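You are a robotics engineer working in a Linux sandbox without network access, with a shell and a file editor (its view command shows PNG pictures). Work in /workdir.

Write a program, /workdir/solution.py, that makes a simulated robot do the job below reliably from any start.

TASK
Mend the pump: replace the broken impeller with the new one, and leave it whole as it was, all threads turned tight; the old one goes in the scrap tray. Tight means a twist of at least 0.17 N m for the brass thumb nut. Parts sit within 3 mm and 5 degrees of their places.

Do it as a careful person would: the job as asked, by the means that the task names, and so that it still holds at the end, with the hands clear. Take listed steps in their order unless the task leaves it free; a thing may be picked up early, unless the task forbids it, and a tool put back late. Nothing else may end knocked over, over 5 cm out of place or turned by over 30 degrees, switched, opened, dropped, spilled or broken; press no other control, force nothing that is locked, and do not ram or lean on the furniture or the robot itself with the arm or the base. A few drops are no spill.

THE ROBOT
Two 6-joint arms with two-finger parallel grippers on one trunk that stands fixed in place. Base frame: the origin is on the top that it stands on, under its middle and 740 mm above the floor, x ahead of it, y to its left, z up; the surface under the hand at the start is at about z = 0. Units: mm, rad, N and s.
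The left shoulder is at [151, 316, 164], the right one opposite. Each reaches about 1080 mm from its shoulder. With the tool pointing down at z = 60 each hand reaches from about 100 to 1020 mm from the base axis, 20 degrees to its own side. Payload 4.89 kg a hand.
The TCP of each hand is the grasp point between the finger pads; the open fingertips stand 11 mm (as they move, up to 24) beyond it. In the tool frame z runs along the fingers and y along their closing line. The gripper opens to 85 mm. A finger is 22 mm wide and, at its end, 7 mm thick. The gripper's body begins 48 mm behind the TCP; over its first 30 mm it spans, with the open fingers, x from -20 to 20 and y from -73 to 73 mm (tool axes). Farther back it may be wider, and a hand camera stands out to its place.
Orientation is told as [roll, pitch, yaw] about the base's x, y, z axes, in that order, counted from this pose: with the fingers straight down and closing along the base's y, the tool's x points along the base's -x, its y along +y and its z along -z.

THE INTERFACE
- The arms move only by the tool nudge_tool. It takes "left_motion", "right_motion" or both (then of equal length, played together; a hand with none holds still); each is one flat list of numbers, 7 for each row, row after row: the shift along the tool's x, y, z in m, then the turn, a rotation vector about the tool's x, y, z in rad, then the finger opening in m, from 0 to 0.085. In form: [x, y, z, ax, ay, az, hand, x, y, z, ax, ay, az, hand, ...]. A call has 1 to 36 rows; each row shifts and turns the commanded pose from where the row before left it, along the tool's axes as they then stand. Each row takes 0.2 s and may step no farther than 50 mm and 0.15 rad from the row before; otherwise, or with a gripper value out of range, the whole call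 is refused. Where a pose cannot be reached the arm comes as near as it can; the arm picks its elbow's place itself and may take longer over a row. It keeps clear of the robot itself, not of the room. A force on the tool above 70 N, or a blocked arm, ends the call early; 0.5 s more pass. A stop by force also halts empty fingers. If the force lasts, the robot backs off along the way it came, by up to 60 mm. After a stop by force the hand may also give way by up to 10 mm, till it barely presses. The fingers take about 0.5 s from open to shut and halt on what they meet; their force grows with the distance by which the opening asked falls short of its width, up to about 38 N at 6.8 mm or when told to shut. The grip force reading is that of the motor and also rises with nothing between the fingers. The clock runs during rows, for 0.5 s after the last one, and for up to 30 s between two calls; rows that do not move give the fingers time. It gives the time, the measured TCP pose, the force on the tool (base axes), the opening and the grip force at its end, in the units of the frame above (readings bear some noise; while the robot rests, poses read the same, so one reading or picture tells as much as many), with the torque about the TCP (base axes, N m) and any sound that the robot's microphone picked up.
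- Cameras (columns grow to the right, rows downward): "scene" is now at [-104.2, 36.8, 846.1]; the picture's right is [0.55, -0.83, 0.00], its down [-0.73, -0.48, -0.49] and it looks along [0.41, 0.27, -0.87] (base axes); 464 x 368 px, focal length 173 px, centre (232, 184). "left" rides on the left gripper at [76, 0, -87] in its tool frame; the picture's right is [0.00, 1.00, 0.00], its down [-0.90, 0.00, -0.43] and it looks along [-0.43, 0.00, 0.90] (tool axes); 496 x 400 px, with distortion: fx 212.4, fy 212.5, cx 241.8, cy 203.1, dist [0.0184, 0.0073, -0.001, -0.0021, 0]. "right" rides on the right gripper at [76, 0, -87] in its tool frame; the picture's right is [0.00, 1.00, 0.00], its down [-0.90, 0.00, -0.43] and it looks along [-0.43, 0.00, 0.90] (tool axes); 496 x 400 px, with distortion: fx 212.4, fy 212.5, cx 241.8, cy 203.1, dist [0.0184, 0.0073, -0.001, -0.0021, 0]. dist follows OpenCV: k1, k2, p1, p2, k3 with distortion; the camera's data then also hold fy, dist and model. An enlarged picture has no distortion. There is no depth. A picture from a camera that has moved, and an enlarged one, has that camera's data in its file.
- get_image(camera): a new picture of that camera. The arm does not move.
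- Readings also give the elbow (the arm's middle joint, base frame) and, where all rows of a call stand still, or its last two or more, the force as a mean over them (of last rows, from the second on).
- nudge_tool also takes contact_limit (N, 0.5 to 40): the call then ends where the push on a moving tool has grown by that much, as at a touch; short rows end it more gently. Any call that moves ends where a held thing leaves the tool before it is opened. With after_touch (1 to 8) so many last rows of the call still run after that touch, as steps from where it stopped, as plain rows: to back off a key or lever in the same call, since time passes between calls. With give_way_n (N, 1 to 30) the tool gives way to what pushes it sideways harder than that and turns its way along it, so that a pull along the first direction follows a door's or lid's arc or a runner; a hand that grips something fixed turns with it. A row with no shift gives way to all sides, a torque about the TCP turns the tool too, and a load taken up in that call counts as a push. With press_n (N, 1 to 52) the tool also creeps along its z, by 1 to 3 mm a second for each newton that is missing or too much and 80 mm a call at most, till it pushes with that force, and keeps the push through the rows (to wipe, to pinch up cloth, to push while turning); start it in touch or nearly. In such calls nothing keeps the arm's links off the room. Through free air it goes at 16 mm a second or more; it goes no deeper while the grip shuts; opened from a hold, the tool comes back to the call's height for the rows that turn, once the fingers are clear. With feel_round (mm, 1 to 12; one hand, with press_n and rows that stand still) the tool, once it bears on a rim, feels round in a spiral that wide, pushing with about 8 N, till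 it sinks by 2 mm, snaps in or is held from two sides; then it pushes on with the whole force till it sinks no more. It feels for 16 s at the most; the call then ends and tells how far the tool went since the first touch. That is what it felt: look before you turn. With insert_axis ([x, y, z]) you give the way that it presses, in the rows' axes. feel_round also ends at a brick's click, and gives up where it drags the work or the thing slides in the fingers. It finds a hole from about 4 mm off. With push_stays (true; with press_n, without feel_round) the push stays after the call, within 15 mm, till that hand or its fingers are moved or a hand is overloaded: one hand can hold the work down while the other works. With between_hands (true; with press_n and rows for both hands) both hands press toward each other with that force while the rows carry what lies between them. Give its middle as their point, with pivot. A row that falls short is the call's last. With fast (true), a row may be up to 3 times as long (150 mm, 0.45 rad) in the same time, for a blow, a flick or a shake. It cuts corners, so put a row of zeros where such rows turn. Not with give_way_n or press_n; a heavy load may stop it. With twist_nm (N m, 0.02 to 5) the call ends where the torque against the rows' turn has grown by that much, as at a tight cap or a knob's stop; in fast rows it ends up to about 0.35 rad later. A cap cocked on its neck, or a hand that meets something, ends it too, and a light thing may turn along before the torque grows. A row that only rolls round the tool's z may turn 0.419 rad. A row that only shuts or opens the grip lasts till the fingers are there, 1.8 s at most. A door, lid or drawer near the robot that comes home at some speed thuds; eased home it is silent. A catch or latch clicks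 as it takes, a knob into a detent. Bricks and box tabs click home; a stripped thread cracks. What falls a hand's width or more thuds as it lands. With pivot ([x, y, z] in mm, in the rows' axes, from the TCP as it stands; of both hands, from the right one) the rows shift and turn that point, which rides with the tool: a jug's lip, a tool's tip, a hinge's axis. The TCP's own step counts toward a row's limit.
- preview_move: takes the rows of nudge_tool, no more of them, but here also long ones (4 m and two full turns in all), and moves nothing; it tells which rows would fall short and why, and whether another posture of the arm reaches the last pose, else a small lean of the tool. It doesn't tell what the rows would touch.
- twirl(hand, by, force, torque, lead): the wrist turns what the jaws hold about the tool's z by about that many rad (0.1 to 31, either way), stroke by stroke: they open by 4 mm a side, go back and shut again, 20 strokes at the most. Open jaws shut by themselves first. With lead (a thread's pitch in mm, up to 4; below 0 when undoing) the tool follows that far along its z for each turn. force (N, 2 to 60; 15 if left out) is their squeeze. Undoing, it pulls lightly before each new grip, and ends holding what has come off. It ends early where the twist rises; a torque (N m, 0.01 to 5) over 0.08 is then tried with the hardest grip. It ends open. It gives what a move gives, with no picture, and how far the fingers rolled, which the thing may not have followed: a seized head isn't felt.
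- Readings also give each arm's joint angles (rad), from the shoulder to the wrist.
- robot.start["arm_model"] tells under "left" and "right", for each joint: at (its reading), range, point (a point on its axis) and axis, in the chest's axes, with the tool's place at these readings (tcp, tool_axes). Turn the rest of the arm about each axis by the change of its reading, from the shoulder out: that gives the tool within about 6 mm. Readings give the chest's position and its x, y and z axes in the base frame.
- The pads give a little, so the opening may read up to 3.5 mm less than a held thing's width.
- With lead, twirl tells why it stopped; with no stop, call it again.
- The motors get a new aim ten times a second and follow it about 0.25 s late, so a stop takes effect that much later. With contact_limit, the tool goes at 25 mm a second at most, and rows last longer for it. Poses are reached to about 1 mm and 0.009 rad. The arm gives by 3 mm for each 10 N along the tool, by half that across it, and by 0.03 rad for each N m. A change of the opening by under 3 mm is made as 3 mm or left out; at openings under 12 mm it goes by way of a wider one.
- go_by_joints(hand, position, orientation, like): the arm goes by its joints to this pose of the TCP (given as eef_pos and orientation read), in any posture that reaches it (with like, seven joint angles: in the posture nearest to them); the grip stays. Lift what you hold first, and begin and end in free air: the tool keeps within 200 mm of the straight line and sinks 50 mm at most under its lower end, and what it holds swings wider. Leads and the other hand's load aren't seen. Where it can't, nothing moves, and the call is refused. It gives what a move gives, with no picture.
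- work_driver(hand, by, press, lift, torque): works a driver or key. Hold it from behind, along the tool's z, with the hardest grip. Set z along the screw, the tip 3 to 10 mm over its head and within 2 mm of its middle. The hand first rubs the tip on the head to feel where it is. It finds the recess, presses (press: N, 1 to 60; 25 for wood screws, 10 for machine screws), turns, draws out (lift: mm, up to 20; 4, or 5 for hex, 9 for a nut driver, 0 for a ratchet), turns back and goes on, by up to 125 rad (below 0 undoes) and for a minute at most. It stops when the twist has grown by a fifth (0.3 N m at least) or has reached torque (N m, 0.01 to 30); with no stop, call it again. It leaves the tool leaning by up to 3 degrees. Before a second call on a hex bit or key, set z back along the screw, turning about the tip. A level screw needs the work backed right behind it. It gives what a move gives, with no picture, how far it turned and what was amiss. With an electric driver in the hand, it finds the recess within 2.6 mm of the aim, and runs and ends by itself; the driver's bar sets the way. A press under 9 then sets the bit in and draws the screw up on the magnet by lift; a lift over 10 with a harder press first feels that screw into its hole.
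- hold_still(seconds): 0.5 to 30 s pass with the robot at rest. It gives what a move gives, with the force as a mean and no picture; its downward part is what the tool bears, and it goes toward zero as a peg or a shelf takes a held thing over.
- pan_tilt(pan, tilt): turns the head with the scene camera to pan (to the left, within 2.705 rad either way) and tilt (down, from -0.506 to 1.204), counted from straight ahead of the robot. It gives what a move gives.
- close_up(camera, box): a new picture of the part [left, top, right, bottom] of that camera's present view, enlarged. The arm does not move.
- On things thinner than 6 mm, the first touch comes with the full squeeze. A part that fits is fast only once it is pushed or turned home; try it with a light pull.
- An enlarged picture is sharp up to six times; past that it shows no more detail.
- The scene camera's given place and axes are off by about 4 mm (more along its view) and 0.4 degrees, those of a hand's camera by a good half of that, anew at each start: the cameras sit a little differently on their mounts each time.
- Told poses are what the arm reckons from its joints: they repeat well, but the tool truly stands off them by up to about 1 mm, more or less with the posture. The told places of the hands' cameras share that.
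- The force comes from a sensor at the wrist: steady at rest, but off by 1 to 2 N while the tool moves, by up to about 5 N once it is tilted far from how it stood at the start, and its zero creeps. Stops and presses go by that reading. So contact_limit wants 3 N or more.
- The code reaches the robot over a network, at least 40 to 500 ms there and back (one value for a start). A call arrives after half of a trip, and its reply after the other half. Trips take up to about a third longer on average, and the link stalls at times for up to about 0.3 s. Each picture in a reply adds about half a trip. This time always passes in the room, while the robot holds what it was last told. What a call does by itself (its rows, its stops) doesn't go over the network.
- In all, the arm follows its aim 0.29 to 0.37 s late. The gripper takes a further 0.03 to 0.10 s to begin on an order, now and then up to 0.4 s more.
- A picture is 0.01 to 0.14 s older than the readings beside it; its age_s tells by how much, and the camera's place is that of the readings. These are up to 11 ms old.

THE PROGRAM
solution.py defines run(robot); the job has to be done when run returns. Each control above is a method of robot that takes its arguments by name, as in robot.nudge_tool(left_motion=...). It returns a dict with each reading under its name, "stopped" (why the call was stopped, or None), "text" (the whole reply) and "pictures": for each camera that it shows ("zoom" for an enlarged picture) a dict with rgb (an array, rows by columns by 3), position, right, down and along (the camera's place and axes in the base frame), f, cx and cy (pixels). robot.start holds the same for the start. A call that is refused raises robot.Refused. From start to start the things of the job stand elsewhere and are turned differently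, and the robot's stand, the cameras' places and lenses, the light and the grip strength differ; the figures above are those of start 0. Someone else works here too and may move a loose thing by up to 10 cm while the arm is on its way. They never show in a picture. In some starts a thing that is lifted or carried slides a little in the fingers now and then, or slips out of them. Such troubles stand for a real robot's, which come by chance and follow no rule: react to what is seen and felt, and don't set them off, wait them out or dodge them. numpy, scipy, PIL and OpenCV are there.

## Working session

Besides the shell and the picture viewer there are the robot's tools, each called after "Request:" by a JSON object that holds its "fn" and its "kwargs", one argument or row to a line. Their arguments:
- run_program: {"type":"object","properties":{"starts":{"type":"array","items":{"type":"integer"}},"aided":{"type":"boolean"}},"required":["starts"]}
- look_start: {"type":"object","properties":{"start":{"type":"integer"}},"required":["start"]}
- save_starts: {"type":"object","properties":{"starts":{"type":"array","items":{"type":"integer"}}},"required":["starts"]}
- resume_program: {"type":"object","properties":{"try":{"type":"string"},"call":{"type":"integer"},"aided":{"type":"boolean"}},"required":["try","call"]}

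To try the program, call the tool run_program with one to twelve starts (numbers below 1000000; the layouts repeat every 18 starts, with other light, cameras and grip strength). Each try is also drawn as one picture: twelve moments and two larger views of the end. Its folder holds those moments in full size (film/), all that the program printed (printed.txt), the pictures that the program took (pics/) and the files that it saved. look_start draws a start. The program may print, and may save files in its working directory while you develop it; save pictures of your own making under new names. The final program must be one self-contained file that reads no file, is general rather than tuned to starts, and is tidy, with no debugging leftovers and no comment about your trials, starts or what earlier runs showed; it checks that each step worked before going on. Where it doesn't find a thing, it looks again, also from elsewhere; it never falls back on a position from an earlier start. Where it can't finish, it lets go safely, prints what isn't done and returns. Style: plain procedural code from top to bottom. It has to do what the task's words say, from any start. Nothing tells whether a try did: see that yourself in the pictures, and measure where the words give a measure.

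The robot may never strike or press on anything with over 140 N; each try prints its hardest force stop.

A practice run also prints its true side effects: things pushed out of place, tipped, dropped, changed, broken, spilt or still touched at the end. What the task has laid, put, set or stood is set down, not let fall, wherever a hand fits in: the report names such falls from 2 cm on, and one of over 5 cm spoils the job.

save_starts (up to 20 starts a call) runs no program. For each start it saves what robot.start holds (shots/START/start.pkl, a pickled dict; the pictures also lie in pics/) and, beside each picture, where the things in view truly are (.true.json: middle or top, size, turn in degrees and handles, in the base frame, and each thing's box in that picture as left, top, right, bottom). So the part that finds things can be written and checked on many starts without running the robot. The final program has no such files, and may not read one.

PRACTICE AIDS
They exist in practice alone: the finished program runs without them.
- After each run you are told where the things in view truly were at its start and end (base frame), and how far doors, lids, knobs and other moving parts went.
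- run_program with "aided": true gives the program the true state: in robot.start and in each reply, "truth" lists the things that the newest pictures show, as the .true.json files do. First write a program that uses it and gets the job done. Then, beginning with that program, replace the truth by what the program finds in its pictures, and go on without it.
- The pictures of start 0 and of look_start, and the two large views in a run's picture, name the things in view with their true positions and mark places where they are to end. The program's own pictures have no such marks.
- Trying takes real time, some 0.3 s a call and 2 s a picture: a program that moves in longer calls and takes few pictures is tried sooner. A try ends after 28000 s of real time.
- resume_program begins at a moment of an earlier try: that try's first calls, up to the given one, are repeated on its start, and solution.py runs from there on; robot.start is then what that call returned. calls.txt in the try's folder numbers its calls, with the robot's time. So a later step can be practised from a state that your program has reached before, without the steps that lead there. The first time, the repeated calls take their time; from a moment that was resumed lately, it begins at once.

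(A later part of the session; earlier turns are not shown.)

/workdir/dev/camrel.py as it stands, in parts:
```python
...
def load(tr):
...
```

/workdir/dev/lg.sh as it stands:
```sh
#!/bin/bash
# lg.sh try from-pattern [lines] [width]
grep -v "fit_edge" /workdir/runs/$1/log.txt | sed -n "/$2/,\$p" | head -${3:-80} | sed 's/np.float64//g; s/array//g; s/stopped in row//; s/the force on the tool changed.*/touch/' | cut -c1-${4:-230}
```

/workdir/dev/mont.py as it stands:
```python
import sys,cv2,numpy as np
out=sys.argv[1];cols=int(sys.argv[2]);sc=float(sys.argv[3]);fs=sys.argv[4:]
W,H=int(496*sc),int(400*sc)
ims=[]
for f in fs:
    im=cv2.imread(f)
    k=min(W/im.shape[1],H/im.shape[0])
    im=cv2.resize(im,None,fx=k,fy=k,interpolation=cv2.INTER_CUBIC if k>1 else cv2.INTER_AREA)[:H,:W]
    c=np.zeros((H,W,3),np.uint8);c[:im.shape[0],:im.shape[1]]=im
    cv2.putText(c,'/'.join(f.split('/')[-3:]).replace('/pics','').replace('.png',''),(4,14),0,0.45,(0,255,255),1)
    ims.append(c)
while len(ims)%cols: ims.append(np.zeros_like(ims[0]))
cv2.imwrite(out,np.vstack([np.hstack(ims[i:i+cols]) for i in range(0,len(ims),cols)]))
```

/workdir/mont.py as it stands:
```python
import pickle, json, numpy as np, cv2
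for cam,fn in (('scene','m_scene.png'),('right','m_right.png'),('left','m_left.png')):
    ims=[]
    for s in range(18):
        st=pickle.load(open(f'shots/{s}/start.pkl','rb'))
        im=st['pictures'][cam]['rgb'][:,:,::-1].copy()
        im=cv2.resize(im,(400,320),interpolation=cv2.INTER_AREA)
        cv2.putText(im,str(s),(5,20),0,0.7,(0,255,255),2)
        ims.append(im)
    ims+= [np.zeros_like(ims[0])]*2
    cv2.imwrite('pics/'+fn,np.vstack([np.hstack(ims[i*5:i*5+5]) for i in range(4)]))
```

```bash
cd /workdir; dev/lg.sh 020_start0 "==== step 8" 130 190 | sed -n '/check_hold/,$p' | grep -v TRUE | sed 's/fit_nut>//; s/o=\[[^]]*\]//'
```

```text
#277 start_nut>check_hold>held_points>close_up close_up
      = locate ['nut'] [387.89 268.56 120.3 ]
      = held_points ['nut'] [[-0.41 -0.09 29.78]]
#278 t=476.7 start_nut>feel_down l n=11 {'contact_limit': 4.0} p=[388.1, 268.6, 143.5]  F=[-2.0, 0.9, 0.8] Tz=0.01 op=24.4 j6=2.896 STOP  9 (left hand): touch
      = feel_down [] 143.54000000000002
#279 t=481.0 screw_nut_down l n=16 {'twist_nm': 0.12} p=[387.8, 268.6, 142.7]  F=[-1.0, 2.7, 1.6] Tz=0.02 op=24.4 j6=-2.901  
#280 t=485.6 screw_nut_down l n=16  p=[388.5, 268.3, 142.4]  F=[0.6, 0.0, 1.1] Tz=0.02 op=36.4 j6=2.904  
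#281 t=487.1 screw_nut_down>grip>set_fingers l n=3  p=[388.5, 268.4, 142.5]  F=[0.71, 0.36, 1.27] Tz=0.01 op=24.0 j6=2.902  
#282 t=491.4 screw_nut_down l n=16 {'twist_nm': 0.12} p=[388.9, 268.5, 141.4]  F=[0.3, -0.5, 1.6] Tz=-0.01 op=24.0 j6=-2.902  
#283 t=495.5 screw_nut_down l n=16  p=[388.6, 268.5, 141.9]  F=[0.7, -0.2, 1.2] Tz=0.0 op=36.4 j6=2.902  
#284 t=497.0 screw_nut_down>grip>set_fingers l n=3  p=[388.6, 268.2, 142.1]  F=[0.73, -1.67, 1.63] Tz=-0.01 op=24.4 j6=2.897  
#285 t=501.4 screw_nut_down l n=16 {'twist_nm': 0.12} p=[388.8, 268.6, 141.1]  F=[-1.1, 0.6, 4.5] Tz=0.03 op=24.4 j6=-2.904  
#286 t=505.5 screw_nut_down l n=16  p=[388.6, 268.7, 140.7]  F=[0.1, -0.8, 0.6] Tz=0.01 op=36.4 j6=2.901  
#287 t=507.0 screw_nut_down>grip>set_fingers l n=3  p=[388.6, 268.3, 140.9]  F=[-0.2, -0.86, 1.05] Tz=-0.01 op=24.4 j6=2.901  
#288 t=510.9 screw_nut_down l n=16 {'twist_nm': 0.12} p=[388.6, 268.4, 139.9]  F=[1.1, 0.1, 0.3] Tz=0.03 op=24.4 j6=-2.906  
#289 t=515.0 screw_nut_down l n=16  p=[387.9, 268.2, 139.4]  F=[0.3, 0.3, 0.8] Tz=0.01 op=36.4 j6=2.902  
#290 t=516.6 screw_nut_down>grip>set_fingers l n=3  p=[388.4, 268.2, 139.7]  F=[0.31, -0.81, 0.87] Tz=0.0 op=24.4 j6=2.901  
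#291 t=520.9 screw_nut_down l n=16 {'twist_nm': 0.12} p=[388.6, 268.5, 138.7]  F=[-1.8, 1.8, 0.6] Tz=0.02 op=24.4 j6=-2.908  
#292 t=525.0 screw_nut_down l n=16  p=[389.0, 268.1, 138.9]  F=[0.5, 0.1, 0.7] Tz=0.01 op=36.4 j6=2.901  
#293 t=526.5 screw_nut_down>grip>set_fingers l n=3  p=[389.0, 268.2, 139.0]  F=[0.73, 0.71, 0.7] Tz=0.02 op=24.4 j6=2.899  
#294 t=530.5 screw_nut_down l n=16 {'twist_nm': 0.12} p=[388.8, 268.4, 137.7]  F=[0.9, 0.0, 1.0] Tz=-0.01 op=24.4 j6=-2.904  
#295 t=534.6 screw_nut_down l n=16  p=[388.8, 268.5, 137.4]  F=[0.0, -0.3, 0.7] Tz=0.02 op=36.4 j6=2.899  
#296 t=536.2 screw_nut_down>grip>set_fingers l n=3  p=[388.8, 268.2, 137.5]  F=[0.31, -0.63, 1.02] Tz=0.03 op=24.4 j6=2.897  
#297 t=538.9 screw_nut_down l n=16 {'twist_nm': 0.12} p=[388.5, 268.2, 136.9]  F=[3.3, -0.4, 1.9] Tz=-0.19 op=24.0 j6=-0.325 STOP  11 (left hand): the torque grew
#298 t=540.4 tighten_nut>set_fingers l n=3  p=[388.2, 268.4, 136.7]  F=[0.71, -0.38, 0.71] Tz=0.02 op=36.4 j6=-0.312  
#299 t=542.3 tighten_nut>roll_wrist l n=6  p=[388.4, 268.5, 136.6]  F=[-0.4, -0.5, 0.3] Tz=0.01 op=36.4 j6=2.0  
#300 t=543.2 tighten_nut>settle>move l n=1  p=[388.5, 268.6, 137.9]  F=[0.4, -0.8, 0.6] Tz=0.0 op=36.4 j6=1.997  
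#301 t=544.8 tighten_nut>grip>set_fingers l n=3  p=[388.2, 268.4, 137.9]  F=[-0.08, -0.53, 1.08] Tz=0.01 op=24.8 j6=1.997  
#302 t=546.6 tighten_nut l n=5  p=[388.2, 268.5, 137.8]  F=[0.28, -0.73, 0.43] Tz=0.11 op=24.8 j6=1.881  
#303 t=548.4 tighten_nut l n=5  p=[388.2, 268.5, 137.8]  F=[0.95, -0.41, 1.36] Tz=0.18 op=24.4 j6=1.763  
#304 t=550.1 tighten_nut l n=5  p=[388.2, 268.7, 137.8]  F=[0.99, -0.43, 0.93] Tz=0.31 op=24.4 j6=1.644  
#305 t=551.6 tighten_nut>set_fingers l n=3  p=[388.2, 268.7, 137.8]  F=[1.09, -0.29, 0.81] Tz=0.0 op=38.4 j6=1.634  
#306 t=552.5 measure>travel>move l n=1  p=[387.9, 268.8, 175.3]  F=[0.7, -0.4, 1.0] Tz=0.0 op=38.4 j6=1.639  
#307 t=553.8 measure>travel>move l n=3  p=[387.6, 268.5, 179.9]  F=[0.96, -0.05, 0.49] Tz=0.01 op=38.4 j6=1.574  
#308 measure>look_at>close_up close_up
      = locate ['nut'] [387.93 268.3  108.  ]
#309 t=556.3 measure>travel>roll_wrist l n=8  p=[387.6, 268.5, 179.6]  F=[0.1, 0.0, 0.8] Tz=-0.01 op=38.4 j6=-1.58  
#310 t=557.6 measure>travel>move l n=3  p=[387.7, 268.7, 180.7]  F=[0.61, -0.59, 0.51] Tz=-0.01 op=38.4 j6=-1.559  
#311 measure>look_at>close_up close_up
      = locate ['nut'] [387.98 268.68 108.  ]
      = measure ['nut'] [387.96 268.49 107.64]
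==== step 9 screw the second nut tight after call 311; level 0.02 lens [-3.49 -1.09  3.37  4.98  4.9  -0.83  2.68] shaft [349.42 230.55   0.  ] heading 0.7847 {'tray': ([561.61, 372.01,  15.
#312 t=560.6 start_nut>measure_stud>travel>roll_wrist l n=10  p=[387.8, 268.8, 180.5]  F=[0.4, -0.3, 0.8] Tz=0.0 op=38.4 j6=2.522  
#313 t=562.5 start_nut>measure_stud>travel>move l n=6  p=[260.9, 249.8, 175.5]  F=[-0.28, -0.81, 0.72] Tz=0.01 op=38.4 j6=2.522  
#314 start_nut>measure_stud>look_at>close_up close_up
      = locate ['stud'] [314.95 196.03 118.  ]
#315 t=564.8 start_nut>measure_stud>travel>roll_wrist l n=7  p=[261.1, 249.5, 175.9]  F=[0.1, -0.1, 1.0] Tz=0.02 op=38.4 j6=-0.382  
#316 t=566.7 start_nut>measure_stud>travel>move l n=6  p=[368.7, 142.6, 176.0]  F=[0.52, -0.83, 1.21] Tz=0.0 op=38.4 j6=-0.375  
#317 start_nut>measure_stud>look_at>close_up close_up
      = locate ['stud'] [315.25 196.13 118.  ]
      = measure_stud [] [315.1  196.08 118.  ]
#318 t=568.8 start_nut>fetch>find_part>travel>roll_wrist l n=5  p=[368.6, 142.8, 175.7]  F=[0.4, 0.5, 0.7] Tz=0.01 op=85.2 j6=1.4  
#319 t=570.7 start_nut>fetch>find_part>travel>move l n=6  p=[190.2, 161.3, 230.0]  F=[0.9, -0.4, 1.4] Tz=0.0 op=85.2 j6=1.419  
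#320 start_nut>fetch>find_part>picture get_image
      = spot_part ['nut'] [([169.11, 141.51,  11.  ])]
      = clear_yaw ['nut'] 0.7846686019808579
#321 t=572.1 start_nut>fetch>find_part>travel>move l n=2  p=[168.4, 141.5, 176.2]  F=[0.8, -0.3, 1.3] Tz=0.02 op=85.2 j6=1.522  
#322 t=573.9 start_nut>fetch>find_part>travel>move l n=5  p=[169.7, 140.8, 94.6]  F=[0.87, -0.57, 0.58] Tz=0.01 op=85.2 j6=1.51  
#323 start_nut>fetch>find_part>look_at>close_up close_up
      = locate ['nut'] [168.84 140.64  11.  ]
#324 t=575.3 start_nut>fetch>move l n=2  p=[168.3, 140.8, 70.9]  F=[0.5, 0.0, 1.1] Tz=0.02 op=37.9 j6=1.522  
#325 t=577.5 start_nut>fetch l n=7 {'contact_limit': 5} p=[168.6, 140.4, 42.6]  F=[0.2, 0.2, 1.2] Tz=0.02 op=37.9 j6=1.524  
#326 t=578.4 start_nut>fetch>settle>move l n=1  p=[169.8, 141.1, 41.0]  F=[0.8, 0.2, 1.1] Tz=0.01 op=37.9 j6=1.511  
#327 t=579.3 start_nut>fetch>settle>move l n=1  p=[169.0, 140.4, 40.9]  F=[0.6, 0.1, 1.1] Tz=0.01 op=37.9 j6=1.515  
#328 t=580.8 start_nut>fetch>grip>set_fingers l n=3  p=[169.0, 140.4, 40.8]  F=[0.17, -0.31, 1.67] Tz=0.01 op=24.0 j6=1.515  
#329 start_nut>fetch>held_points>close_up close_up
      = locate ['nut'] [169.23 140.53  11.  ]
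      = held_points ['nut'] [[-0.41 -0.01 29.78]]
#330 t=582.6 start_nut>fetch>lift l n=5 {'contact_limit': 7} p=[168.4, 140.6, 50.8]  F=[0.7, -0.3, 0.2] Tz=0.0 op=24.0 j6=1.515  
#331 t=584.4 start_nut>fetch>lift>move l n=5  p=[168.0, 141.2, 171.6]  F=[0.7, -0.9, -0.5] Tz=0.0 op=24.0 j6=1.525  
#332 t=585.9 start_nut>travel>roll_wrist l n=4  p=[168.6, 140.5, 170.8]  F=[0.0, -0.2, 0.9] Tz=0.0 op=24.0 j6=2.897  
#333 t=587.5 start_nut>travel>move l n=4  p=[314.6, 196.7, 171.5]  F=[0.3, 0.5, -0.1] Tz=0.0 op=24.0 j6=2.902  
#334 t=588.8 start_nut>settle>move l n=3  p=[315.3, 195.9, 151.7]  F=[0.5, -0.1, 0.6] Tz=0.02 op=24.0 j6=2.899  
#335 t=589.7 start_nut>settle>move l n=1  p=[315.2, 195.7, 150.0]  F=[0.1, 0.3, 0.7] Tz=0.01 op=24.0 j6=2.899  
```

```bash
cd /workdir; grep -B32 "start_nut>feel_down" runs/020_start11/log.txt | grep -v "fit_edge\|locate" | sed 's/fit_nut>start_nut>//; s/np.float64//g'| cut -c1-170 | awk '/feel_down l/ {print; print "-----"; next} /held_points \[|measure_stud|TRUE/ {print}' | tail -42; grep "start_nut>feel_down" runs/020_start*/log.txt | sed 's/fit_nut>start_nut>//' | cut -c1-170;  dev/lg.sh 020_start4 "==== step 7" 75 190 | sed 's/fit_housing>//' | grep -v "locate\|roll_wrist\|find_part>travel"
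```

```text
        TRUE yellow t-shirt [((-162.0, -115.0, 26.0), None, None)]
      = held_points ['nut'] [[-0.17 -0.09 29.71]]
        TRUE brass thumb nut [((178.0, 177.0, 30.0), -96.0, 0), ((318.0, 84.0, 20.0), -71.0, 0)]
        TRUE brass thumb nut [((177.0, 177.0, 151.0), -93.0, 0), ((318.0, 84.0, 20.0), -71.0, 0)]
        TRUE brass thumb nut [((178.0, 177.0, 151.0), -6.0, 0), ((318.0, 84.0, 20.0), -71.0, 0)]
        TRUE brass thumb nut [((388.0, 268.0, 151.0), 25.0, 0), ((318.0, 84.0, 20.0), -71.0, 0)]
        TRUE brass thumb nut [((388.0, 267.0, 129.0), 26.0, 1), ((318.0, 84.0, 20.0), -71.0, 0)]
        TRUE brass thumb nut [((388.0, 267.0, 129.0), 26.0, 0), ((318.0, 84.0, 20.0), -71.0, 0)]
      = held_points ['nut'] [[-0.23  0.02 29.71]]
#287 t=487.9 feel_down l n=11 {'contact_limit': 4.0} p=[388.8, 267.8, 143.6] o=[-0.005, 0.004, 2.85] F=[0.8, 0.2, -2.2] Tz=-0.02 op=24.4 j6=2.906 STOP stopped in row 8 (l
-----
        TRUE brass thumb nut [((389.0, 268.0, 116.0), 11.0, 0), ((319.0, 84.0, 20.0), -71.0, 0)]
      = held_points ['nut'] [[-0.16 -0.11 29.51]]
        TRUE brass thumb nut [((389.0, 268.0, 116.0), 11.0, 0), ((319.0, 84.0, 30.0), -71.0, 0)]
        TRUE brass thumb nut [((389.0, 268.0, 116.0), 11.0, 0), ((318.0, 84.0, 151.0), -71.0, 0)]
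        TRUE brass thumb nut [((389.0, 268.0, 116.0), 11.0, 0), ((319.0, 84.0, 151.0), 16.0, 1)]
        TRUE brass thumb nut [((389.0, 268.0, 116.0), 11.0, 0), ((314.0, 195.0, 151.0), 32.0, 0)]
        TRUE brass thumb nut [((389.0, 268.0, 116.0), 11.0, 0), ((317.0, 195.0, 131.0), 32.0, 0)]
        TRUE brass thumb nut [((389.0, 268.0, 116.0), 11.0, 0), ((316.0, 195.0, 130.0), 32.0, 0)]
      = held_points ['nut'] [[-0.18 -0.03 29.51]]
#349 t=609.9 feel_down l n=11 {'contact_limit': 4.0} p=[316.3, 194.2, 146.3] o=[-0.004, -0.005, 2.581] F=[0.2, 0.0, 0.9] Tz=-0.01 op=24.9 j6=2.902 STOP stopped in row 7 (
-----
        TRUE brass thumb nut [((389.0, 268.0, 116.0), 11.0, 0), ((249.0, 127.0, 20.0), -71.0, 0)]
      = held_points ['nut'] [[ 0.16 -0.07 30.11]]
        TRUE brass thumb nut [((389.0, 268.0, 116.0), 11.0, 0), ((248.0, 127.0, 30.0), -71.0, 0)]
        TRUE brass thumb nut [((389.0, 268.0, 116.0), 11.0, 0), ((248.0, 128.0, 150.0), -71.0, 0)]
        TRUE brass thumb nut [((389.0, 268.0, 116.0), 11.0, 0), ((249.0, 128.0, 151.0), 16.0, 0)]
        TRUE brass thumb nut [((389.0, 268.0, 116.0), 11.0, 0), ((316.0, 195.0, 150.0), 32.0, 0)]
        TRUE brass thumb nut [((389.0, 268.0, 116.0), 11.0, 0), ((316.0, 194.0, 130.0), 32.0, 0)]
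        TRUE brass thumb nut [((389.0, 268.0, 116.0), 11.0, 0), ((316.0, 195.0, 130.0), 32.0, 0)]
      = held_points ['nut'] [[ 0.07 -0.16 30.11]]
#383 t=656.6 feel_down l n=11 {'contact_limit': 4.0} p=[315.3, 195.6, 143.6] o=[0.005, 0.003, 2.585] F=[-1.6, -1.2, 1.0] Tz=-0.01 op=24.9 j6=2.897 STOP stopped in row 9 (
-----
runs/020_start0/log.txt:#278 t=476.7 feel_down l n=11 {'contact_limit': 4.0} p=[388.1, 268.6, 143.5] o=[0.005, 0.0, 2.847] F=[-2.0, 0.9, 0.8] Tz=0.01 op=24.4 j6=2.896 STO
runs/020_start0/log.txt:#338 t=593.5 feel_down l n=12 {'contact_limit': 4.0} p=[315.6, 196.1, 143.7] o=[0.004, -0.002, 2.587] F=[-0.2, 0.6, 1.4] Tz=0.02 op=24.0 j6=2.899 
runs/020_start10/log.txt:#273 t=502.1 feel_down l n=11 {'contact_limit': 4.0} p=[388.0, 268.5, 144.3] o=[0.0, -0.002, 2.854] F=[0.8, 0.3, -2.6] Tz=0.0 op=24.9 j6=2.906 ST
runs/020_start10/log.txt:#329 t=624.1 feel_down l n=12 {'contact_limit': 4.0} p=[315.0, 195.6, 143.2] o=[0.0, 0.0, 2.581] F=[-1.1, -0.1, 0.8] Tz=-0.02 op=24.9 j6=2.897 ST
runs/020_start11/log.txt:#287 t=487.9 feel_down l n=11 {'contact_limit': 4.0} p=[388.8, 267.8, 143.6] o=[-0.005, 0.004, 2.85] F=[0.8, 0.2, -2.2] Tz=-0.02 op=24.4 j6=2.906
runs/020_start11/log.txt:#349 t=609.9 feel_down l n=11 {'contact_limit': 4.0} p=[316.3, 194.2, 146.3] o=[-0.004, -0.005, 2.581] F=[0.2, 0.0, 0.9] Tz=-0.01 op=24.9 j6=2.90
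runs/020_start11/log.txt:#383 t=656.6 feel_down l n=11 {'contact_limit': 4.0} p=[315.3, 195.6, 143.6] o=[0.005, 0.003, 2.585] F=[-1.6, -1.2, 1.0] Tz=-0.01 op=24.9 j6=2.89
runs/020_start14/log.txt:#291 t=483.7 feel_down l n=12 {'contact_limit': 4.0} p=[388.6, 269.1, 144.7] o=[-0.002, -0.002, 2.847] F=[0.4, 0.7, -2.8] Tz=0.0 op=24.8 j6=2.899
runs/020_start14/log.txt:#356 t=603.7 feel_down l n=12 {'contact_limit': 4.0} p=[316.9, 196.2, 143.9] o=[0.002, 0.005, 2.59] F=[-0.7, 0.6, -0.1] Tz=-0.02 op=24.8 j6=2.901
runs/020_start3/log.txt:#273 t=467.2 feel_down l n=12 {'contact_limit': 4.0} p=[387.7, 339.2, 144.3] o=[-0.002, 0.002, 3.066] F=[1.0, 0.6, -2.9] Tz=0.04 op=24.0 j6=2.901 
runs/020_start3/log.txt:#338 t=591.0 feel_down l n=11 {'contact_limit': 4.0} p=[314.7, 266.5, 143.8] o=[0.002, -0.003, 2.829] F=[0.4, -0.1, 0.2] Tz=0.05 op=24.3 j6=2.904 
runs/020_start4/log.txt:#334 t=595.5 feel_down l n=12 {'contact_limit': 4.0} p=[389.0, 268.1, 144.7] o=[0.002, 0.005, 2.85] F=[0.0, -0.2, -0.3] Tz=0.01 op=24.4 j6=2.901 S
runs/020_start4/log.txt:#394 t=720.0 feel_down l n=12 {'contact_limit': 4.0} p=[316.2, 195.2, 144.9] o=[0.0, -0.002, 2.583] F=[0.6, -0.5, -0.4] Tz=0.03 op=24.8 j6=2.901 S
runs/020_start6/log.txt:#272 t=462.4 feel_down l n=11 {'contact_limit': 4.0} p=[388.3, 268.3, 144.3] o=[-0.002, -0.002, 2.857] F=[0.5, 1.9, -0.7] Tz=0.02 op=24.4 j6=2.911
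runs/020_start6/log.txt:#339 t=588.2 feel_down l n=11 {'contact_limit': 4.0} p=[314.7, 195.5, 143.9] o=[0.0, 0.004, 2.583] F=[-1.0, 0.2, 1.3] Tz=0.02 op=24.8 j6=2.899 STO
==== step 7 put the housing back after call 216; level 0.47 lens [ 0.37 -0.59  0.39  1.12  2.47 -1.48 -2.11] shaft [350.31 230.07   0.  ] heading 0.7895 {'tray': ([562.19, 370.94,  15.  ]), 
#217 t=419.3 measure_stud>travel>move l n=2  p=[350.3, 230.1, 176.6] o=[-0.002, 0.007, 0.787] F=[0.4, -0.3, -1.0] Tz=-0.01 op=30.0 j6=0.965  
#219 t=422.8 measure_stud>travel>move l n=5  p=[334.9, 321.9, 175.9] o=[0.004, -0.007, 2.356] F=[0.04, 0.01, -0.53] Tz=0.0 op=30.0 j6=2.225  
#220 measure_stud>look_at>close_up close_up
#222 t=427.5 measure_stud>travel>move l n=6  p=[442.3, 214.3, 176.1] o=[-0.002, 0.004, -0.782] F=[0.58, -1.12, -0.36] Tz=0.04 op=30.0 j6=-0.602  
#223 measure_stud>look_at>close_up close_up
      = measure_stud [] [388.74 268.11 118.  ]
#225 t=432.6 measure_stud>travel>move l n=7  p=[261.9, 248.7, 176.8] o=[0.002, -0.003, 2.358] F=[-0.27, 0.04, -0.57] Tz=0.02 op=30.0 j6=2.532  
#226 measure_stud>look_at>close_up close_up
#228 t=437.5 measure_stud>travel>move l n=6  p=[369.2, 142.4, 175.9] o=[0.003, 0.002, -0.778] F=[0.84, -0.94, -0.52] Tz=0.0 op=30.0 j6=-0.374  
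#229 measure_stud>look_at>close_up close_up
      = measure_stud [] [315.85 195.43 118.  ]
#232 fetch>find_part>picture get_image
      = spot_part ['housing'] [([413.19, 396.94,  11.  ])]
      = clear_yaw ['housing'] 0.7839909917628192
#233 fetch>find_part>close_up close_up
      = ears_of [] [([451.9 , 435.79,  11.  ]), ([379.17, 362.69,  11.  ])]
      = clear_yaw ['housing'] 0.7879958662074413
#236 fetch>find_part>look_at>close_up close_up
#237 t=447.3 fetch>move l n=2  p=[414.0, 397.1, 105.2] o=[0.0, 0.002, 0.787] F=[0.0, -0.1, -0.1] Tz=0.01 op=46.4 j6=0.464  
#238 t=449.6 fetch l n=7 {'contact_limit': 5} p=[414.6, 397.2, 77.8] o=[0.0, 0.0, 0.787] F=[0.1, -0.2, -0.3] Tz=0.02 op=46.4 j6=0.464  
#239 t=450.7 fetch>settle>move l n=1  p=[414.3, 398.3, 75.5] o=[0.0, 0.002, 0.787] F=[0.1, -0.6, -0.2] Tz=0.02 op=46.4 j6=0.461  
#240 t=452.5 fetch>grip>set_fingers l n=3  p=[414.3, 398.3, 75.6] o=[0.0, 0.002, 0.787] F=[0.08, -0.48, 0.17] Tz=0.02 op=28.4 j6=0.461  
        TRUE pump housing [((406.0, 408.0, 42.0), -135.0, 0)]
#241 fetch>held_points>close_up close_up
      = held_points ['housing'] [[-53.47   0.09  64.02]
 [ 49.53   0.12  64.23]]
#242 t=454.8 fetch>lift l n=5 {'contact_limit': 7} p=[414.0, 398.0, 85.1] o=[0.0, 0.0, 0.787] F=[0.2, -0.1, -1.3] Tz=0.0 op=28.4 j6=0.461  
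        TRUE pump housing [((406.0, 408.0, 51.0), -135.0, 0)]
#243 t=456.6 fetch>lift>move l n=5  p=[413.1, 398.7, 207.1] o=[0.0, 0.002, 0.787] F=[0.1, 0.0, -1.7] Tz=0.01 op=28.4 j6=0.459  
        TRUE pump housing [((405.0, 409.0, 173.0), -135.0, 0)]
        TRUE pump housing [((401.0, 404.0, 172.0), -106.0, 0)]
#245 t=459.8 travel>move l n=5  p=[350.9, 229.1, 206.7] o=[-0.002, 0.0, 0.787] F=[0.9, -0.3, -1.3] Tz=0.02 op=28.4 j6=0.97  
        TRUE pump housing [((343.0, 239.0, 172.0), -135.0, 0)]
#246 t=461.2 settle>move l n=3  p=[351.0, 231.0, 186.2] o=[-0.002, 0.002, 0.787] F=[-0.2, -0.6, -0.5] Tz=0.0 op=28.4 j6=0.963  
        TRUE pump housing [((343.0, 241.0, 152.0), -135.0, 0)]
#247 t=462.3 settle>move l n=1  p=[351.0, 230.9, 186.3] o=[-0.002, 0.002, 0.787] F=[0.0, -0.3, -0.7] Tz=0.0 op=28.4 j6=0.963  
#248 t=463.3 settle>move l n=1  p=[351.4, 230.1, 187.3] o=[-0.002, 0.002, 0.787] F=[0.3, -0.3, -0.9] Tz=0.01 op=28.4 j6=0.967  
        TRUE pump housing [((343.0, 240.0, 153.0), -135.0, 0)]
#249 t=464.4 settle>move l n=1  p=[351.0, 231.2, 186.8] o=[-0.002, 0.002, 0.787] F=[0.0, -0.1, -0.5] Tz=0.0 op=28.4 j6=0.963  
        TRUE pump housing [((343.0, 241.0, 153.0), -135.0, 0)]
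#250 t=465.4 settle>move l n=1  p=[351.4, 230.0, 186.8] o=[-0.002, 0.001, 0.786] F=[0.1, -0.2, -0.7] Tz=0.0 op=28.4 j6=0.967  
        TRUE pump housing [((343.0, 240.0, 153.0), -135.0, 0)]
#251 t=466.5 settle>move l n=1  p=[350.1, 230.6, 186.3] o=[-0.002, 0.002, 0.787] F=[0.4, 0.1, -1.0] Tz=0.01 op=28.4 j6=0.965  
        TRUE pump housing [((342.0, 241.0, 152.0), -135.0, 0)]
#252 t=467.6 settle>move l n=1  p=[351.0, 231.1, 186.2] o=[-0.002, 0.002, 0.787] F=[-0.1, -0.3, -1.2] Tz=0.01 op=28.4 j6=0.963  
        TRUE pump housing [((343.0, 241.0, 152.0), -135.0, 0)]
#253 t=468.6 settle>move l n=1  p=[351.4, 230.0, 187.1] o=[-0.002, 0.002, 0.787] F=[0.0, -0.2, -1.1] Tz=0.01 op=28.4 j6=0.967  
        TRUE pump housing [((343.0, 240.0, 153.0), -135.0, 0)]
#254 t=469.7 settle>move l n=1  p=[351.3, 230.1, 187.1] o=[-0.002, 0.002, 0.787] F=[0.2, 0.0, -1.2] Tz=0.01 op=28.4 j6=0.967  
#255 t=470.8 settle>move l n=1  p=[350.9, 231.1, 186.8] o=[-0.002, 0.002, 0.787] F=[0.3, -0.3, -1.0] Tz=-0.01 op=28.4 j6=0.963  
        TRUE pump housing [((343.0, 241.0, 153.0), -135.0, 0)]
#256 check_hold>held_points>close_up close_up
      = held_points ['housing'] [[-53.48   0.15  64.02]
 [ 49.55   0.19  64.23]]
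```

```bash
cd /workdir; grep -A1 "fit_housing>feel_down" runs/020_start*/log.txt runs/019_start*/log.txt | grep -v "^--" | sed 's/fit_housing>//; s/runs.//; s/.log.txt//; s/STOP.*/STOP/' | grep -v "= feel" | cut -c1-170 | head -70
```

```text
020_start0:#249 t=435.1 feel_down l n=10 {'contact_limit': 6} p=[349.1, 229.8, 175.4] o=[0.0, -0.002, 0.787] F=[0.4, 0.1, 1.2] Tz=0.05 op=28.3 j6=0.972  
020_start0-        TRUE pump housing [((343.0, 240.0, 143.0), -135.0, 0)]
020_start0:#250 t=440.4 feel_down l n=23 {'contact_limit': 6} p=[349.3, 230.1, 137.3] o=[0.0, 0.0, 0.785] F=[-0.1, 0.2, 1.2] Tz=0.03 op=28.3 j6=0.969 STOP
020_start0-        TRUE pump housing [((343.0, 240.0, 105.0), -135.0, 0)]
020_start10:#241 t=454.5 feel_down l n=10 {'contact_limit': 6} p=[350.2, 229.8, 176.6] o=[0.005, -0.002, 0.786] F=[0.0, 0.3, -0.2] Tz=0.01 op=28.4 j6=0.97  
020_start10-        TRUE pump housing [((343.0, 241.0, 143.0), -135.0, 0)]
020_start10:#242 t=459.6 feel_down l n=23 {'contact_limit': 6} p=[350.1, 229.7, 137.6] o=[0.003, 0.0, 0.786] F=[0.3, -0.3, 0.7] Tz=0.01 op=28.4 j6=0.97 STOP
020_start10-        TRUE pump housing [((343.0, 241.0, 105.0), -135.0, 0)]
020_start11:#242 t=424.6 feel_down l n=11 {'contact_limit': 6} p=[350.0, 229.9, 175.1] o=[-0.002, 0.0, 0.784] F=[0.2, 0.0, 0.2] Tz=-0.01 op=28.4 j6=0.967  
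020_start11-        TRUE pump housing [((343.0, 241.0, 142.0), -135.0, 0)]
020_start11:#243 t=429.5 feel_down l n=23 {'contact_limit': 6} p=[350.0, 229.8, 137.4] o=[-0.002, -0.002, 0.784] F=[0.3, 0.3, 1.2] Tz=0.0 op=28.4 j6=0.967 STOP
020_start11-        TRUE pump housing [((343.0, 241.0, 105.0), -135.0, 0)]
020_start14:#252 t=433.5 feel_down l n=11 {'contact_limit': 6} p=[350.2, 230.8, 176.4] o=[-0.005, 0.002, 0.79] F=[0.0, 0.6, -0.8] Tz=0.01 op=28.4 j6=0.969  
020_start14-        TRUE pump housing [((343.0, 241.0, 142.0), -135.0, 0)]
020_start14:#253 t=438.4 feel_down l n=23 {'contact_limit': 6} p=[350.6, 230.8, 138.4] o=[-0.004, 0.002, 0.79] F=[-0.3, 0.3, 0.8] Tz=0.0 op=28.4 j6=0.969 STOP
020_start14-        TRUE pump housing [((343.0, 241.0, 105.0), -135.0, 0)]
020_start3:#238 t=420.3 feel_down l n=11 {'contact_limit': 6} p=[349.8, 300.9, 176.0] o=[0.0, 0.0, 0.789] F=[0.2, 0.1, -0.1] Tz=0.03 op=28.5 j6=0.735  
020_start3-        TRUE pump housing [((343.0, 312.0, 143.0), -135.0, 0)]
020_start3:#239 t=425.4 feel_down l n=23 {'contact_limit': 6} p=[349.9, 301.3, 137.8] o=[0.0, 0.0, 0.789] F=[0.4, -0.1, 0.5] Tz=0.02 op=28.5 j6=0.735 STOP
020_start3-        TRUE pump housing [((343.0, 312.0, 105.0), -135.0, 0)]
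020_start4:#257 t=474.2 feel_down l n=11 {'contact_limit': 6} p=[351.0, 231.0, 175.8] o=[-0.002, 0.002, 0.787] F=[0.1, -0.3, -1.0] Tz=0.0 op=28.4 j6=0.963  
020_start4-        TRUE pump housing [((343.0, 241.0, 142.0), -135.0, 0)]
020_start4:#258 t=479.6 feel_down l n=23 {'contact_limit': 6} p=[350.9, 230.6, 135.4] o=[0.0, 0.007, 0.786] F=[0.5, 0.7, 2.0] Tz=-0.01 op=28.4 j6=0.962  
020_start4-        TRUE pump housing [((343.0, 241.0, 105.0), -136.0, 1)]
020_start4:#305 t=549.9 feel_down l n=11 {'contact_limit': 6} p=[351.1, 229.9, 176.5] o=[0.007, -0.001, 0.784] F=[0.2, -0.1, -1.0] Tz=0.0 op=28.4 j6=0.97  
020_start4-        TRUE pump housing [((343.0, 241.0, 143.0), -135.0, 1)]
020_start4:#306 t=554.9 feel_down l n=23 {'contact_limit': 6} p=[351.2, 229.9, 138.8] o=[0.007, 0.0, 0.784] F=[0.5, 0.3, 0.2] Tz=0.03 op=28.4 j6=0.969 STOP
020_start4-        TRUE pump housing [((344.0, 241.0, 105.0), -135.0, 0)]
020_start6:#245 t=424.1 feel_down l n=11 {'contact_limit': 6} p=[349.9, 229.7, 176.5] o=[-0.003, -0.003, 0.791] F=[0.1, 0.2, 0.0] Tz=0.02 op=28.3 j6=0.976  
020_start6-        TRUE pump housing [((343.0, 241.0, 143.0), -135.0, 0)]
020_start6:#246 t=429.1 feel_down l n=23 {'contact_limit': 6} p=[350.3, 229.9, 138.4] o=[-0.003, -0.003, 0.791] F=[0.3, -0.4, 1.4] Tz=0.02 op=28.3 j6=0.976 STOP
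020_start6-        TRUE pump housing [((344.0, 241.0, 105.0), -135.0, 0)]
019_start0:#270 t=459.4 feel_down l n=10 {'contact_limit': 6} p=[350.5, 231.9, 176.5] o=[-0.005, 0.0, 0.778] F=[0.0, -0.1, 0.1] Tz=0.02 op=28.3 j6=0.955  
019_start0-        TRUE pump housing [((343.0, 241.0, 143.0), -135.0, 0)]
019_start0:#271 t=464.3 feel_down l n=23 {'contact_limit': 6} p=[350.8, 231.3, 138.5] o=[-0.002, 0.002, 0.78] F=[0.3, -0.1, 1.7] Tz=0.01 op=28.3 j6=0.958 STOP
019_start0-        TRUE pump housing [((344.0, 241.0, 105.0), -135.0, 0)]
019_start1:#249 t=451.9 feel_down l n=11 {'contact_limit': 6} p=[351.2, 229.8, 176.2] o=[-0.002, -0.004, 0.782] F=[-0.4, -0.4, -0.7] Tz=0.01 op=28.3 j6=0.967  
019_start1-        TRUE pump housing [((344.0, 240.0, 142.0), -135.0, 0)]
019_start1:#250 t=456.8 feel_down l n=23 {'contact_limit': 6} p=[351.5, 229.9, 138.4] o=[-0.002, -0.002, 0.782] F=[-0.3, 0.1, 0.8] Tz=0.01 op=28.3 j6=0.967 STOP
019_start1-        TRUE pump housing [((344.0, 240.0, 105.0), -135.0, 0)]
019_start17:#251 t=477.4 feel_down l n=10 {'contact_limit': 6} p=[314.1, 265.4, 177.3] o=[0.004, 0.001, 0.785] F=[-0.2, 0.3, -0.5] Tz=0.03 op=28.4 j6=0.866  
019_start17-        TRUE pump housing [((307.0, 276.0, 143.0), -135.0, 0)]
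019_start17:#252 t=482.6 feel_down l n=23 {'contact_limit': 6} p=[314.1, 265.0, 139.0] o=[0.001, -0.004, 0.783] F=[0.3, -0.2, 1.1] Tz=0.01 op=28.4 j6=0.867 STOP
019_start17-        TRUE pump housing [((307.0, 276.0, 105.0), -135.0, 0)]
019_start2:#250 t=477.1 feel_down l n=10 {'contact_limit': 6} p=[348.5, 229.0, 177.1] o=[0.0, -0.003, 0.792] F=[0.6, -1.2, -0.2] Tz=0.0 op=28.4 j6=0.981  
019_start2-        TRUE pump housing [((342.0, 241.0, 142.0), -135.0, 0)]
019_start2:#251 t=482.3 feel_down l n=23 {'contact_limit': 6} p=[349.1, 229.3, 139.4] o=[0.0, 0.002, 0.792] F=[1.4, -0.2, 1.3] Tz=0.0 op=28.4 j6=0.977 STOP
019_start2-        TRUE pump housing [((342.0, 241.0, 105.0), -135.0, 0)]
019_start3:#282 t=483.1 feel_down l n=10 {'contact_limit': 6} p=[350.8, 300.8, 176.4] o=[0.002, -0.002, 0.783] F=[0.2, -0.2, -0.4] Tz=0.03 op=28.5 j6=0.733  
019_start3-        TRUE pump housing [((344.0, 311.0, 143.0), -135.0, 0)]
019_start3:#283 t=488.1 feel_down l n=23 {'contact_limit': 6} p=[351.0, 300.6, 138.3] o=[0.002, -0.002, 0.783] F=[0.8, 0.1, 0.1] Tz=0.03 op=28.5 j6=0.735 STOP
019_start3-        TRUE pump housing [((344.0, 311.0, 105.0), -135.0, 0)]
019_start5:#248 t=471.6 feel_down l n=11 {'contact_limit': 6} p=[348.7, 227.8, 177.1] o=[0.002, -0.003, 0.782] F=[-0.6, 0.6, -0.6] Tz=0.01 op=28.6 j6=0.976  
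019_start5-        TRUE pump housing [((342.0, 239.0, 142.0), -135.0, 0)]
019_start5:#249 t=476.7 feel_down l n=23 {'contact_limit': 6} p=[349.1, 227.7, 139.3] o=[0.002, -0.003, 0.782] F=[0.1, 0.2, 0.2] Tz=-0.02 op=28.6 j6=0.976 STOP
019_start5-        TRUE pump housing [((343.0, 239.0, 105.0), -135.0, 0)]
019_start7:#249 t=418.0 feel_down l n=11 {'contact_limit': 6} p=[350.4, 230.8, 175.9] o=[0.003, -0.006, 0.796] F=[-1.4, 0.5, -1.4] Tz=-0.01 op=28.4 j6=0.981  
019_start7-        TRUE pump housing [((343.0, 241.0, 142.0), -135.0, 0)]
019_start7:#250 t=422.8 feel_down l n=23 {'contact_limit': 6} p=[350.3, 230.7, 138.8] o=[0.002, 0.0, 0.794] F=[-0.8, 0.0, -0.2] Tz=0.02 op=28.4 j6=0.976 STOP
019_start7-        TRUE pump housing [((343.0, 241.0, 105.0), -135.0, 0)]
019_start8:#288 t=548.6 feel_down l n=11 {'contact_limit': 6} p=[350.6, 232.1, 176.1] o=[0.0, 0.005, 0.785] F=[0.5, -0.3, 0.1] Tz=0.01 op=28.5 j6=0.958  
019_start8-        TRUE pump housing [((343.0, 242.0, 142.0), -135.0, 1)]
019_start8:#289 t=553.9 feel_down l n=23 {'contact_limit': 6} p=[350.6, 231.9, 137.9] o=[0.0, 0.002, 0.785] F=[0.4, -0.5, 0.5] Tz=0.0 op=28.5 j6=0.962 STOP
019_start8-        TRUE pump housing [((343.0, 242.0, 105.0), -135.0, 0)]
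019_start9:#239 t=454.7 feel_down l n=10 {'contact_limit': 6} p=[350.3, 299.4, 176.8] o=[0.0, -0.003, 0.785] F=[-0.5, 0.1, -0.2] Tz=0.0 op=28.4 j6=0.742  
019_start9-        TRUE pump housing [((343.0, 311.0, 143.0), -135.0, 0)]
019_start9:#240 t=459.7 feel_down l n=23 {'contact_limit': 6} p=[350.4, 299.5, 137.9] o=[0.0, -0.002, 0.787] F=[-0.3, 0.5, 1.0] Tz=0.01 op=28.4 j6=0.74 STOP
019_start9-        TRUE pump housing [((344.0, 310.0, 105.0), -135.0, 0)]
```

```bash
cd /workdir; grep -h "tighten_nut l" runs/020_start*/log.txt | sed 's/.*Tz=//; s/ op.*//' | tr '\n' ' '; grep -h -o "heard[^']*" runs/020*/log.txt | sort | uniq -c; ls runs/020_start0/pics | grep png | tr '\n' ' '; python3 - <<'E'
import json
print(json.dumps(json.load(open('/workdir/shots/0/pics/000_scene.true.json')))[:1500])
E
```

```text
0.11 0.18 0.31 0.18 0.15 0.16 0.25 0.41 0.29 0.17 0.29 0.04 0.07 0.16 0.25 0.18 0.3 0.18 0.37 0.21 0.23 0.16 0.25 0.29 0.17 0.3 0.05 0.21 0.27 0.17 0.32 0.12 0.17 0.25 0.24 0.29 0.36       7 heard: pop
      7 heard: snap
      1 heard: thud
000_left.png 000_right.png 000_scene.png 005_left.png 016_zoom.png 019_zoom.png 023_zoom.png 026_zoom.png 030_zoom.png 033_zoom.png 037_left.png 041_left.png 043_zoom.png 047_zoom.png 099_zoom.png 103_zoom.png 148_zoom.png 151_zoom.png 170_zoom.png 173_zoom.png 205_left.png 215_zoom.png 218_zoom.png 221_left.png 224_zoom.png 251_zoom.png 255_zoom.png 258_zoom.png 261_zoom.png 264_left.png 265_zoom.png 268_zoom.png 274_zoom.png 288_zoom.png 296_zoom.png 299_zoom.png 302_left.png 305_zoom.png 313_zoom.png 319_zoom.png 353_zoom.png 356_zoom.png 359_zoom.png 362_zoom.png 365_left.png 368_zoom.png 375_zoom.png 383_zoom.png 419_zoom.png 423_zoom.png {"time_s": 0.0, "things": [{"name": "pump housing", "centre": [343.0, 241.0, 105.0], "size":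 [121.0, 86.0, 61.0], "yaw": -135.0, "tilt": 0, "foot_top_z": [74.0, 135.0], "box": [239, 166, 257, 187]}, {"name": "new impeller", "centre": [239.0, 102.0, 24.0], "size": [38.0, 38.0, 26.0], "yaw": 151.0, "tilt": 0, "foot_top_z": [11.0, 37.0], "box": [256, 208, 263, 215]}, {"name": "brass thumb nut", "centre": [388.0, 268.0, 116.0], "size": [25.0, 25.0, 17.0], "yaw": -135.0, "tilt": 0, "foot_top_z": [108.0, 125.0]}, {"name": "brass thumb nut", "centre": [315.0, 195.0, 116.0], "size": [25.0, 25.0, 17.0], "yaw": -135.0, "tilt": 0, "foot_top_z": [108.0, 125.0]}, {"name": "pump scrap", "top": [562.0, 371.0, 15.0], "size": [104.0, 79.0], "yaw": -135.0}, {"name": "drain pump motor", "centre": [350.0, 230.0, 65.0], "size": [150.0, 110.0, 107.0], "yaw": -135.0, "tilt": 0, "foot_top_z": [11.0, 118.0], "box": [237, 168, 263, 197]}, {"name": "green work board", "centre": [343.0, 237.0, 9.0], "size": [700.0, 300.0, 18.0], "yaw": -135.0, "tilt": 0, "foot_top_z": [0.0, 18.0], "box": [219, 135, 297, 256]}, {"name": "scrap tray", "centre": [562.0, 371.0, 22.0], "size": [110.0, 85.0, 22.0], "yaw": -135.0, "tilt": 0, "foot_top_z": [11.0, 33.0], "box": [239, 139, 256, 156]}]}
```

```bash
cd /workdir; python3 dev/mont.py /tmp/m.png 3 1.0 runs/020_start0/pics/{224,170,215,268,030,419}_zoom.png; grep -h "tighten_nut" runs/020_start{3,4,10}/log.txt | sed 's/fit_nut>//; s/o=\[[^]]*\]//' | cut -c1-130 | head -50
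```

```text
#293 t=532.4 tighten_nut>set_fingers l n=3  p=[388.0, 339.2, 138.2]  F=[0.38, -0.64, -0.22] Tz=0.01 op=36.5 j6=-0.161  
#294 t=534.3 tighten_nut>roll_wrist l n=6  p=[388.0, 339.3, 137.7]  F=[0.8, -0.5, 0.1] Tz=0.01 op=36.5 j6=2.0  
#295 t=535.9 tighten_nut>grip>set_fingers l n=3  p=[387.9, 339.2, 137.7]  F=[0.04, -0.59, 0.56] Tz=0.0 op=25.0 j6=1.998  
#296 t=537.6 tighten_nut l n=5  p=[387.8, 339.3, 137.7]  F=[-0.04, -0.21, -0.28] Tz=0.16 op=24.3 j6=1.881  
#297 t=539.3 tighten_nut l n=5  p=[387.8, 339.3, 137.7]  F=[0.46, -0.18, 0.03] Tz=0.25 op=24.0 j6=1.77  
#298 t=541.1 tighten_nut l n=5  p=[387.7, 339.5, 137.7]  F=[0.31, -0.35, -0.21] Tz=0.29 op=24.3 j6=1.648  
#299 t=542.6 tighten_nut>set_fingers l n=3  p=[387.7, 339.5, 137.7]  F=[0.27, -0.4, -0.27] Tz=0.03 op=38.4 j6=1.637  
#358 t=656.2 tighten_nut>set_fingers l n=3  p=[315.0, 266.4, 137.8]  F=[0.47, -0.82, -0.49] Tz=0.01 op=36.5 j6=-0.236  
#359 t=658.1 tighten_nut>roll_wrist l n=6  p=[315.1, 266.4, 137.6]  F=[0.3, -0.5, -0.4] Tz=0.03 op=36.5 j6=2.005  
#360 t=659.7 tighten_nut>grip>set_fingers l n=3  p=[314.8, 266.1, 137.4]  F=[-1.01, -0.88, -0.09] Tz=-0.11 op=25.0 j6=2.004  
#361 t=661.4 tighten_nut l n=5  p=[314.8, 266.1, 137.4]  F=[0.05, -0.8, -0.41] Tz=0.17 op=24.3 j6=1.885  
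#362 t=663.2 tighten_nut l n=5  p=[314.7, 266.1, 137.4]  F=[0.31, -0.34, -0.08] Tz=0.3 op=24.0 j6=1.773  
#363 t=664.7 tighten_nut>set_fingers l n=3  p=[314.7, 266.1, 137.4]  F=[0.5, -0.4, -0.37] Tz=0.03 op=38.4 j6=1.763  
#354 t=661.9 tighten_nut>set_fingers l n=3  p=[389.1, 268.2, 138.1]  F=[0.27, -0.12, -0.7] Tz=0.01 op=36.4 j6=-0.113  
#355 t=663.9 tighten_nut>roll_wrist l n=6  p=[389.2, 268.3, 138.0]  F=[0.0, -0.5, -0.2] Tz=0.0 op=36.4 j6=2.005  
#356 t=665.6 tighten_nut>grip>set_fingers l n=3  p=[389.0, 268.2, 138.0]  F=[-0.5, -0.53, 0.08] Tz=-0.03 op=24.4 j6=2.004  
#357 t=667.4 tighten_nut l n=5  p=[389.0, 268.2, 138.0]  F=[0.11, -0.02, -0.36] Tz=0.05 op=24.4 j6=1.887  
#358 t=669.3 tighten_nut l n=5  p=[389.0, 268.3, 138.0]  F=[-0.01, -0.14, -0.44] Tz=0.21 op=24.0 j6=1.772  
#359 t=671.2 tighten_nut l n=5  p=[389.0, 268.4, 138.0]  F=[0.04, 0.01, -0.23] Tz=0.27 op=24.4 j6=1.653  
#360 t=672.8 tighten_nut>set_fingers l n=3  p=[389.0, 268.4, 138.0]  F=[0.14, 0.13, -0.48] Tz=0.0 op=38.4 j6=1.644  
#414 t=788.6 tighten_nut>set_fingers l n=3  p=[315.8, 194.8, 138.4]  F=[0.38, -0.33, -0.74] Tz=-0.01 op=36.4 j6=-0.075  
#415 t=790.6 tighten_nut>roll_wrist l n=6  p=[316.0, 195.2, 138.3]  F=[0.4, -0.4, -1.0] Tz=0.01 op=36.4 j6=2.004  
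#416 t=792.3 tighten_nut>grip>set_fingers l n=3  p=[315.6, 195.2, 138.2]  F=[-1.17, -0.04, -0.54] Tz=0.14 op=24.0 j6=2.0  
#417 t=795.1 tighten_nut l n=5  p=[315.5, 195.2, 138.3]  F=[0.22, -0.41, -0.93] Tz=0.17 op=24.0 j6=1.885  
#418 t=796.9 tighten_nut l n=5  p=[315.5, 195.3, 138.3]  F=[0.25, -0.27, -0.89] Tz=0.32 op=24.4 j6=1.772  
#419 t=799.5 tighten_nut>set_fingers l n=3  p=[315.6, 195.0, 139.5]  F=[0.22, -0.05, -1.05] Tz=0.02 op=38.4 j6=1.761  
#293 t=571.2 tighten_nut>set_fingers l n=3  p=[388.1, 268.6, 138.2]  F=[0.79, -0.05, 0.07] Tz=0.0 op=36.5 j6=-0.096  
#294 t=573.2 tighten_nut>roll_wrist l n=6  p=[388.0, 268.5, 138.0]  F=[-0.2, -0.1, 0.1] Tz=0.0 op=36.5 j6=2.002  
#295 t=574.9 tighten_nut>grip>set_fingers l n=3  p=[388.0, 268.5, 138.1]  F=[-0.15, -0.15, 0.41] Tz=-0.01 op=24.4 j6=2.002  
#296 t=576.8 tighten_nut l n=5  p=[387.9, 268.6, 138.1]  F=[0.4, 0.14, -0.29] Tz=0.29 op=24.4 j6=1.892  
#297 t=578.4 tighten_nut>set_fingers l n=3  p=[388.0, 268.6, 138.0]  F=[0.61, 0.31, -0.39] Tz=-0.01 op=38.3 j6=1.881  
#349 t=693.7 tighten_nut>set_fingers l n=3  p=[314.8, 195.8, 136.7]  F=[0.55, 0.38, 0.07] Tz=-0.01 op=36.0 j6=-0.026  
#350 t=695.6 tighten_nut>roll_wrist l n=5  p=[314.8, 195.6, 136.4]  F=[0.7, 0.5, 0.0] Tz=0.0 op=36.0 j6=2.002  
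#351 t=696.6 tighten_nut>settle>move l n=1  p=[314.8, 195.7, 137.5]  F=[0.7, 0.5, 0.1] Tz=0.0 op=36.0 j6=1.998  
#352 t=698.3 tighten_nut>grip>set_fingers l n=3  p=[314.9, 195.7, 137.7]  F=[1.04, 0.53, 0.75] Tz=0.02 op=24.4 j6=1.998  
#353 t=700.2 tighten_nut l n=5  p=[314.9, 195.7, 137.7]  F=[0.56, -0.04, 0.55] Tz=0.17 op=24.4 j6=1.881  
#354 t=702.0 tighten_nut l n=5  p=[314.9, 195.8, 137.7]  F=[0.55, -0.3, 0.61] Tz=0.29 op=24.4 j6=1.768  
#355 t=703.7 tighten_nut>set_fingers l n=3  p=[314.9, 195.7, 137.7]  F=[0.39, -0.01, -0.1] Tz=-0.03 op=38.3 j6=1.758  
```

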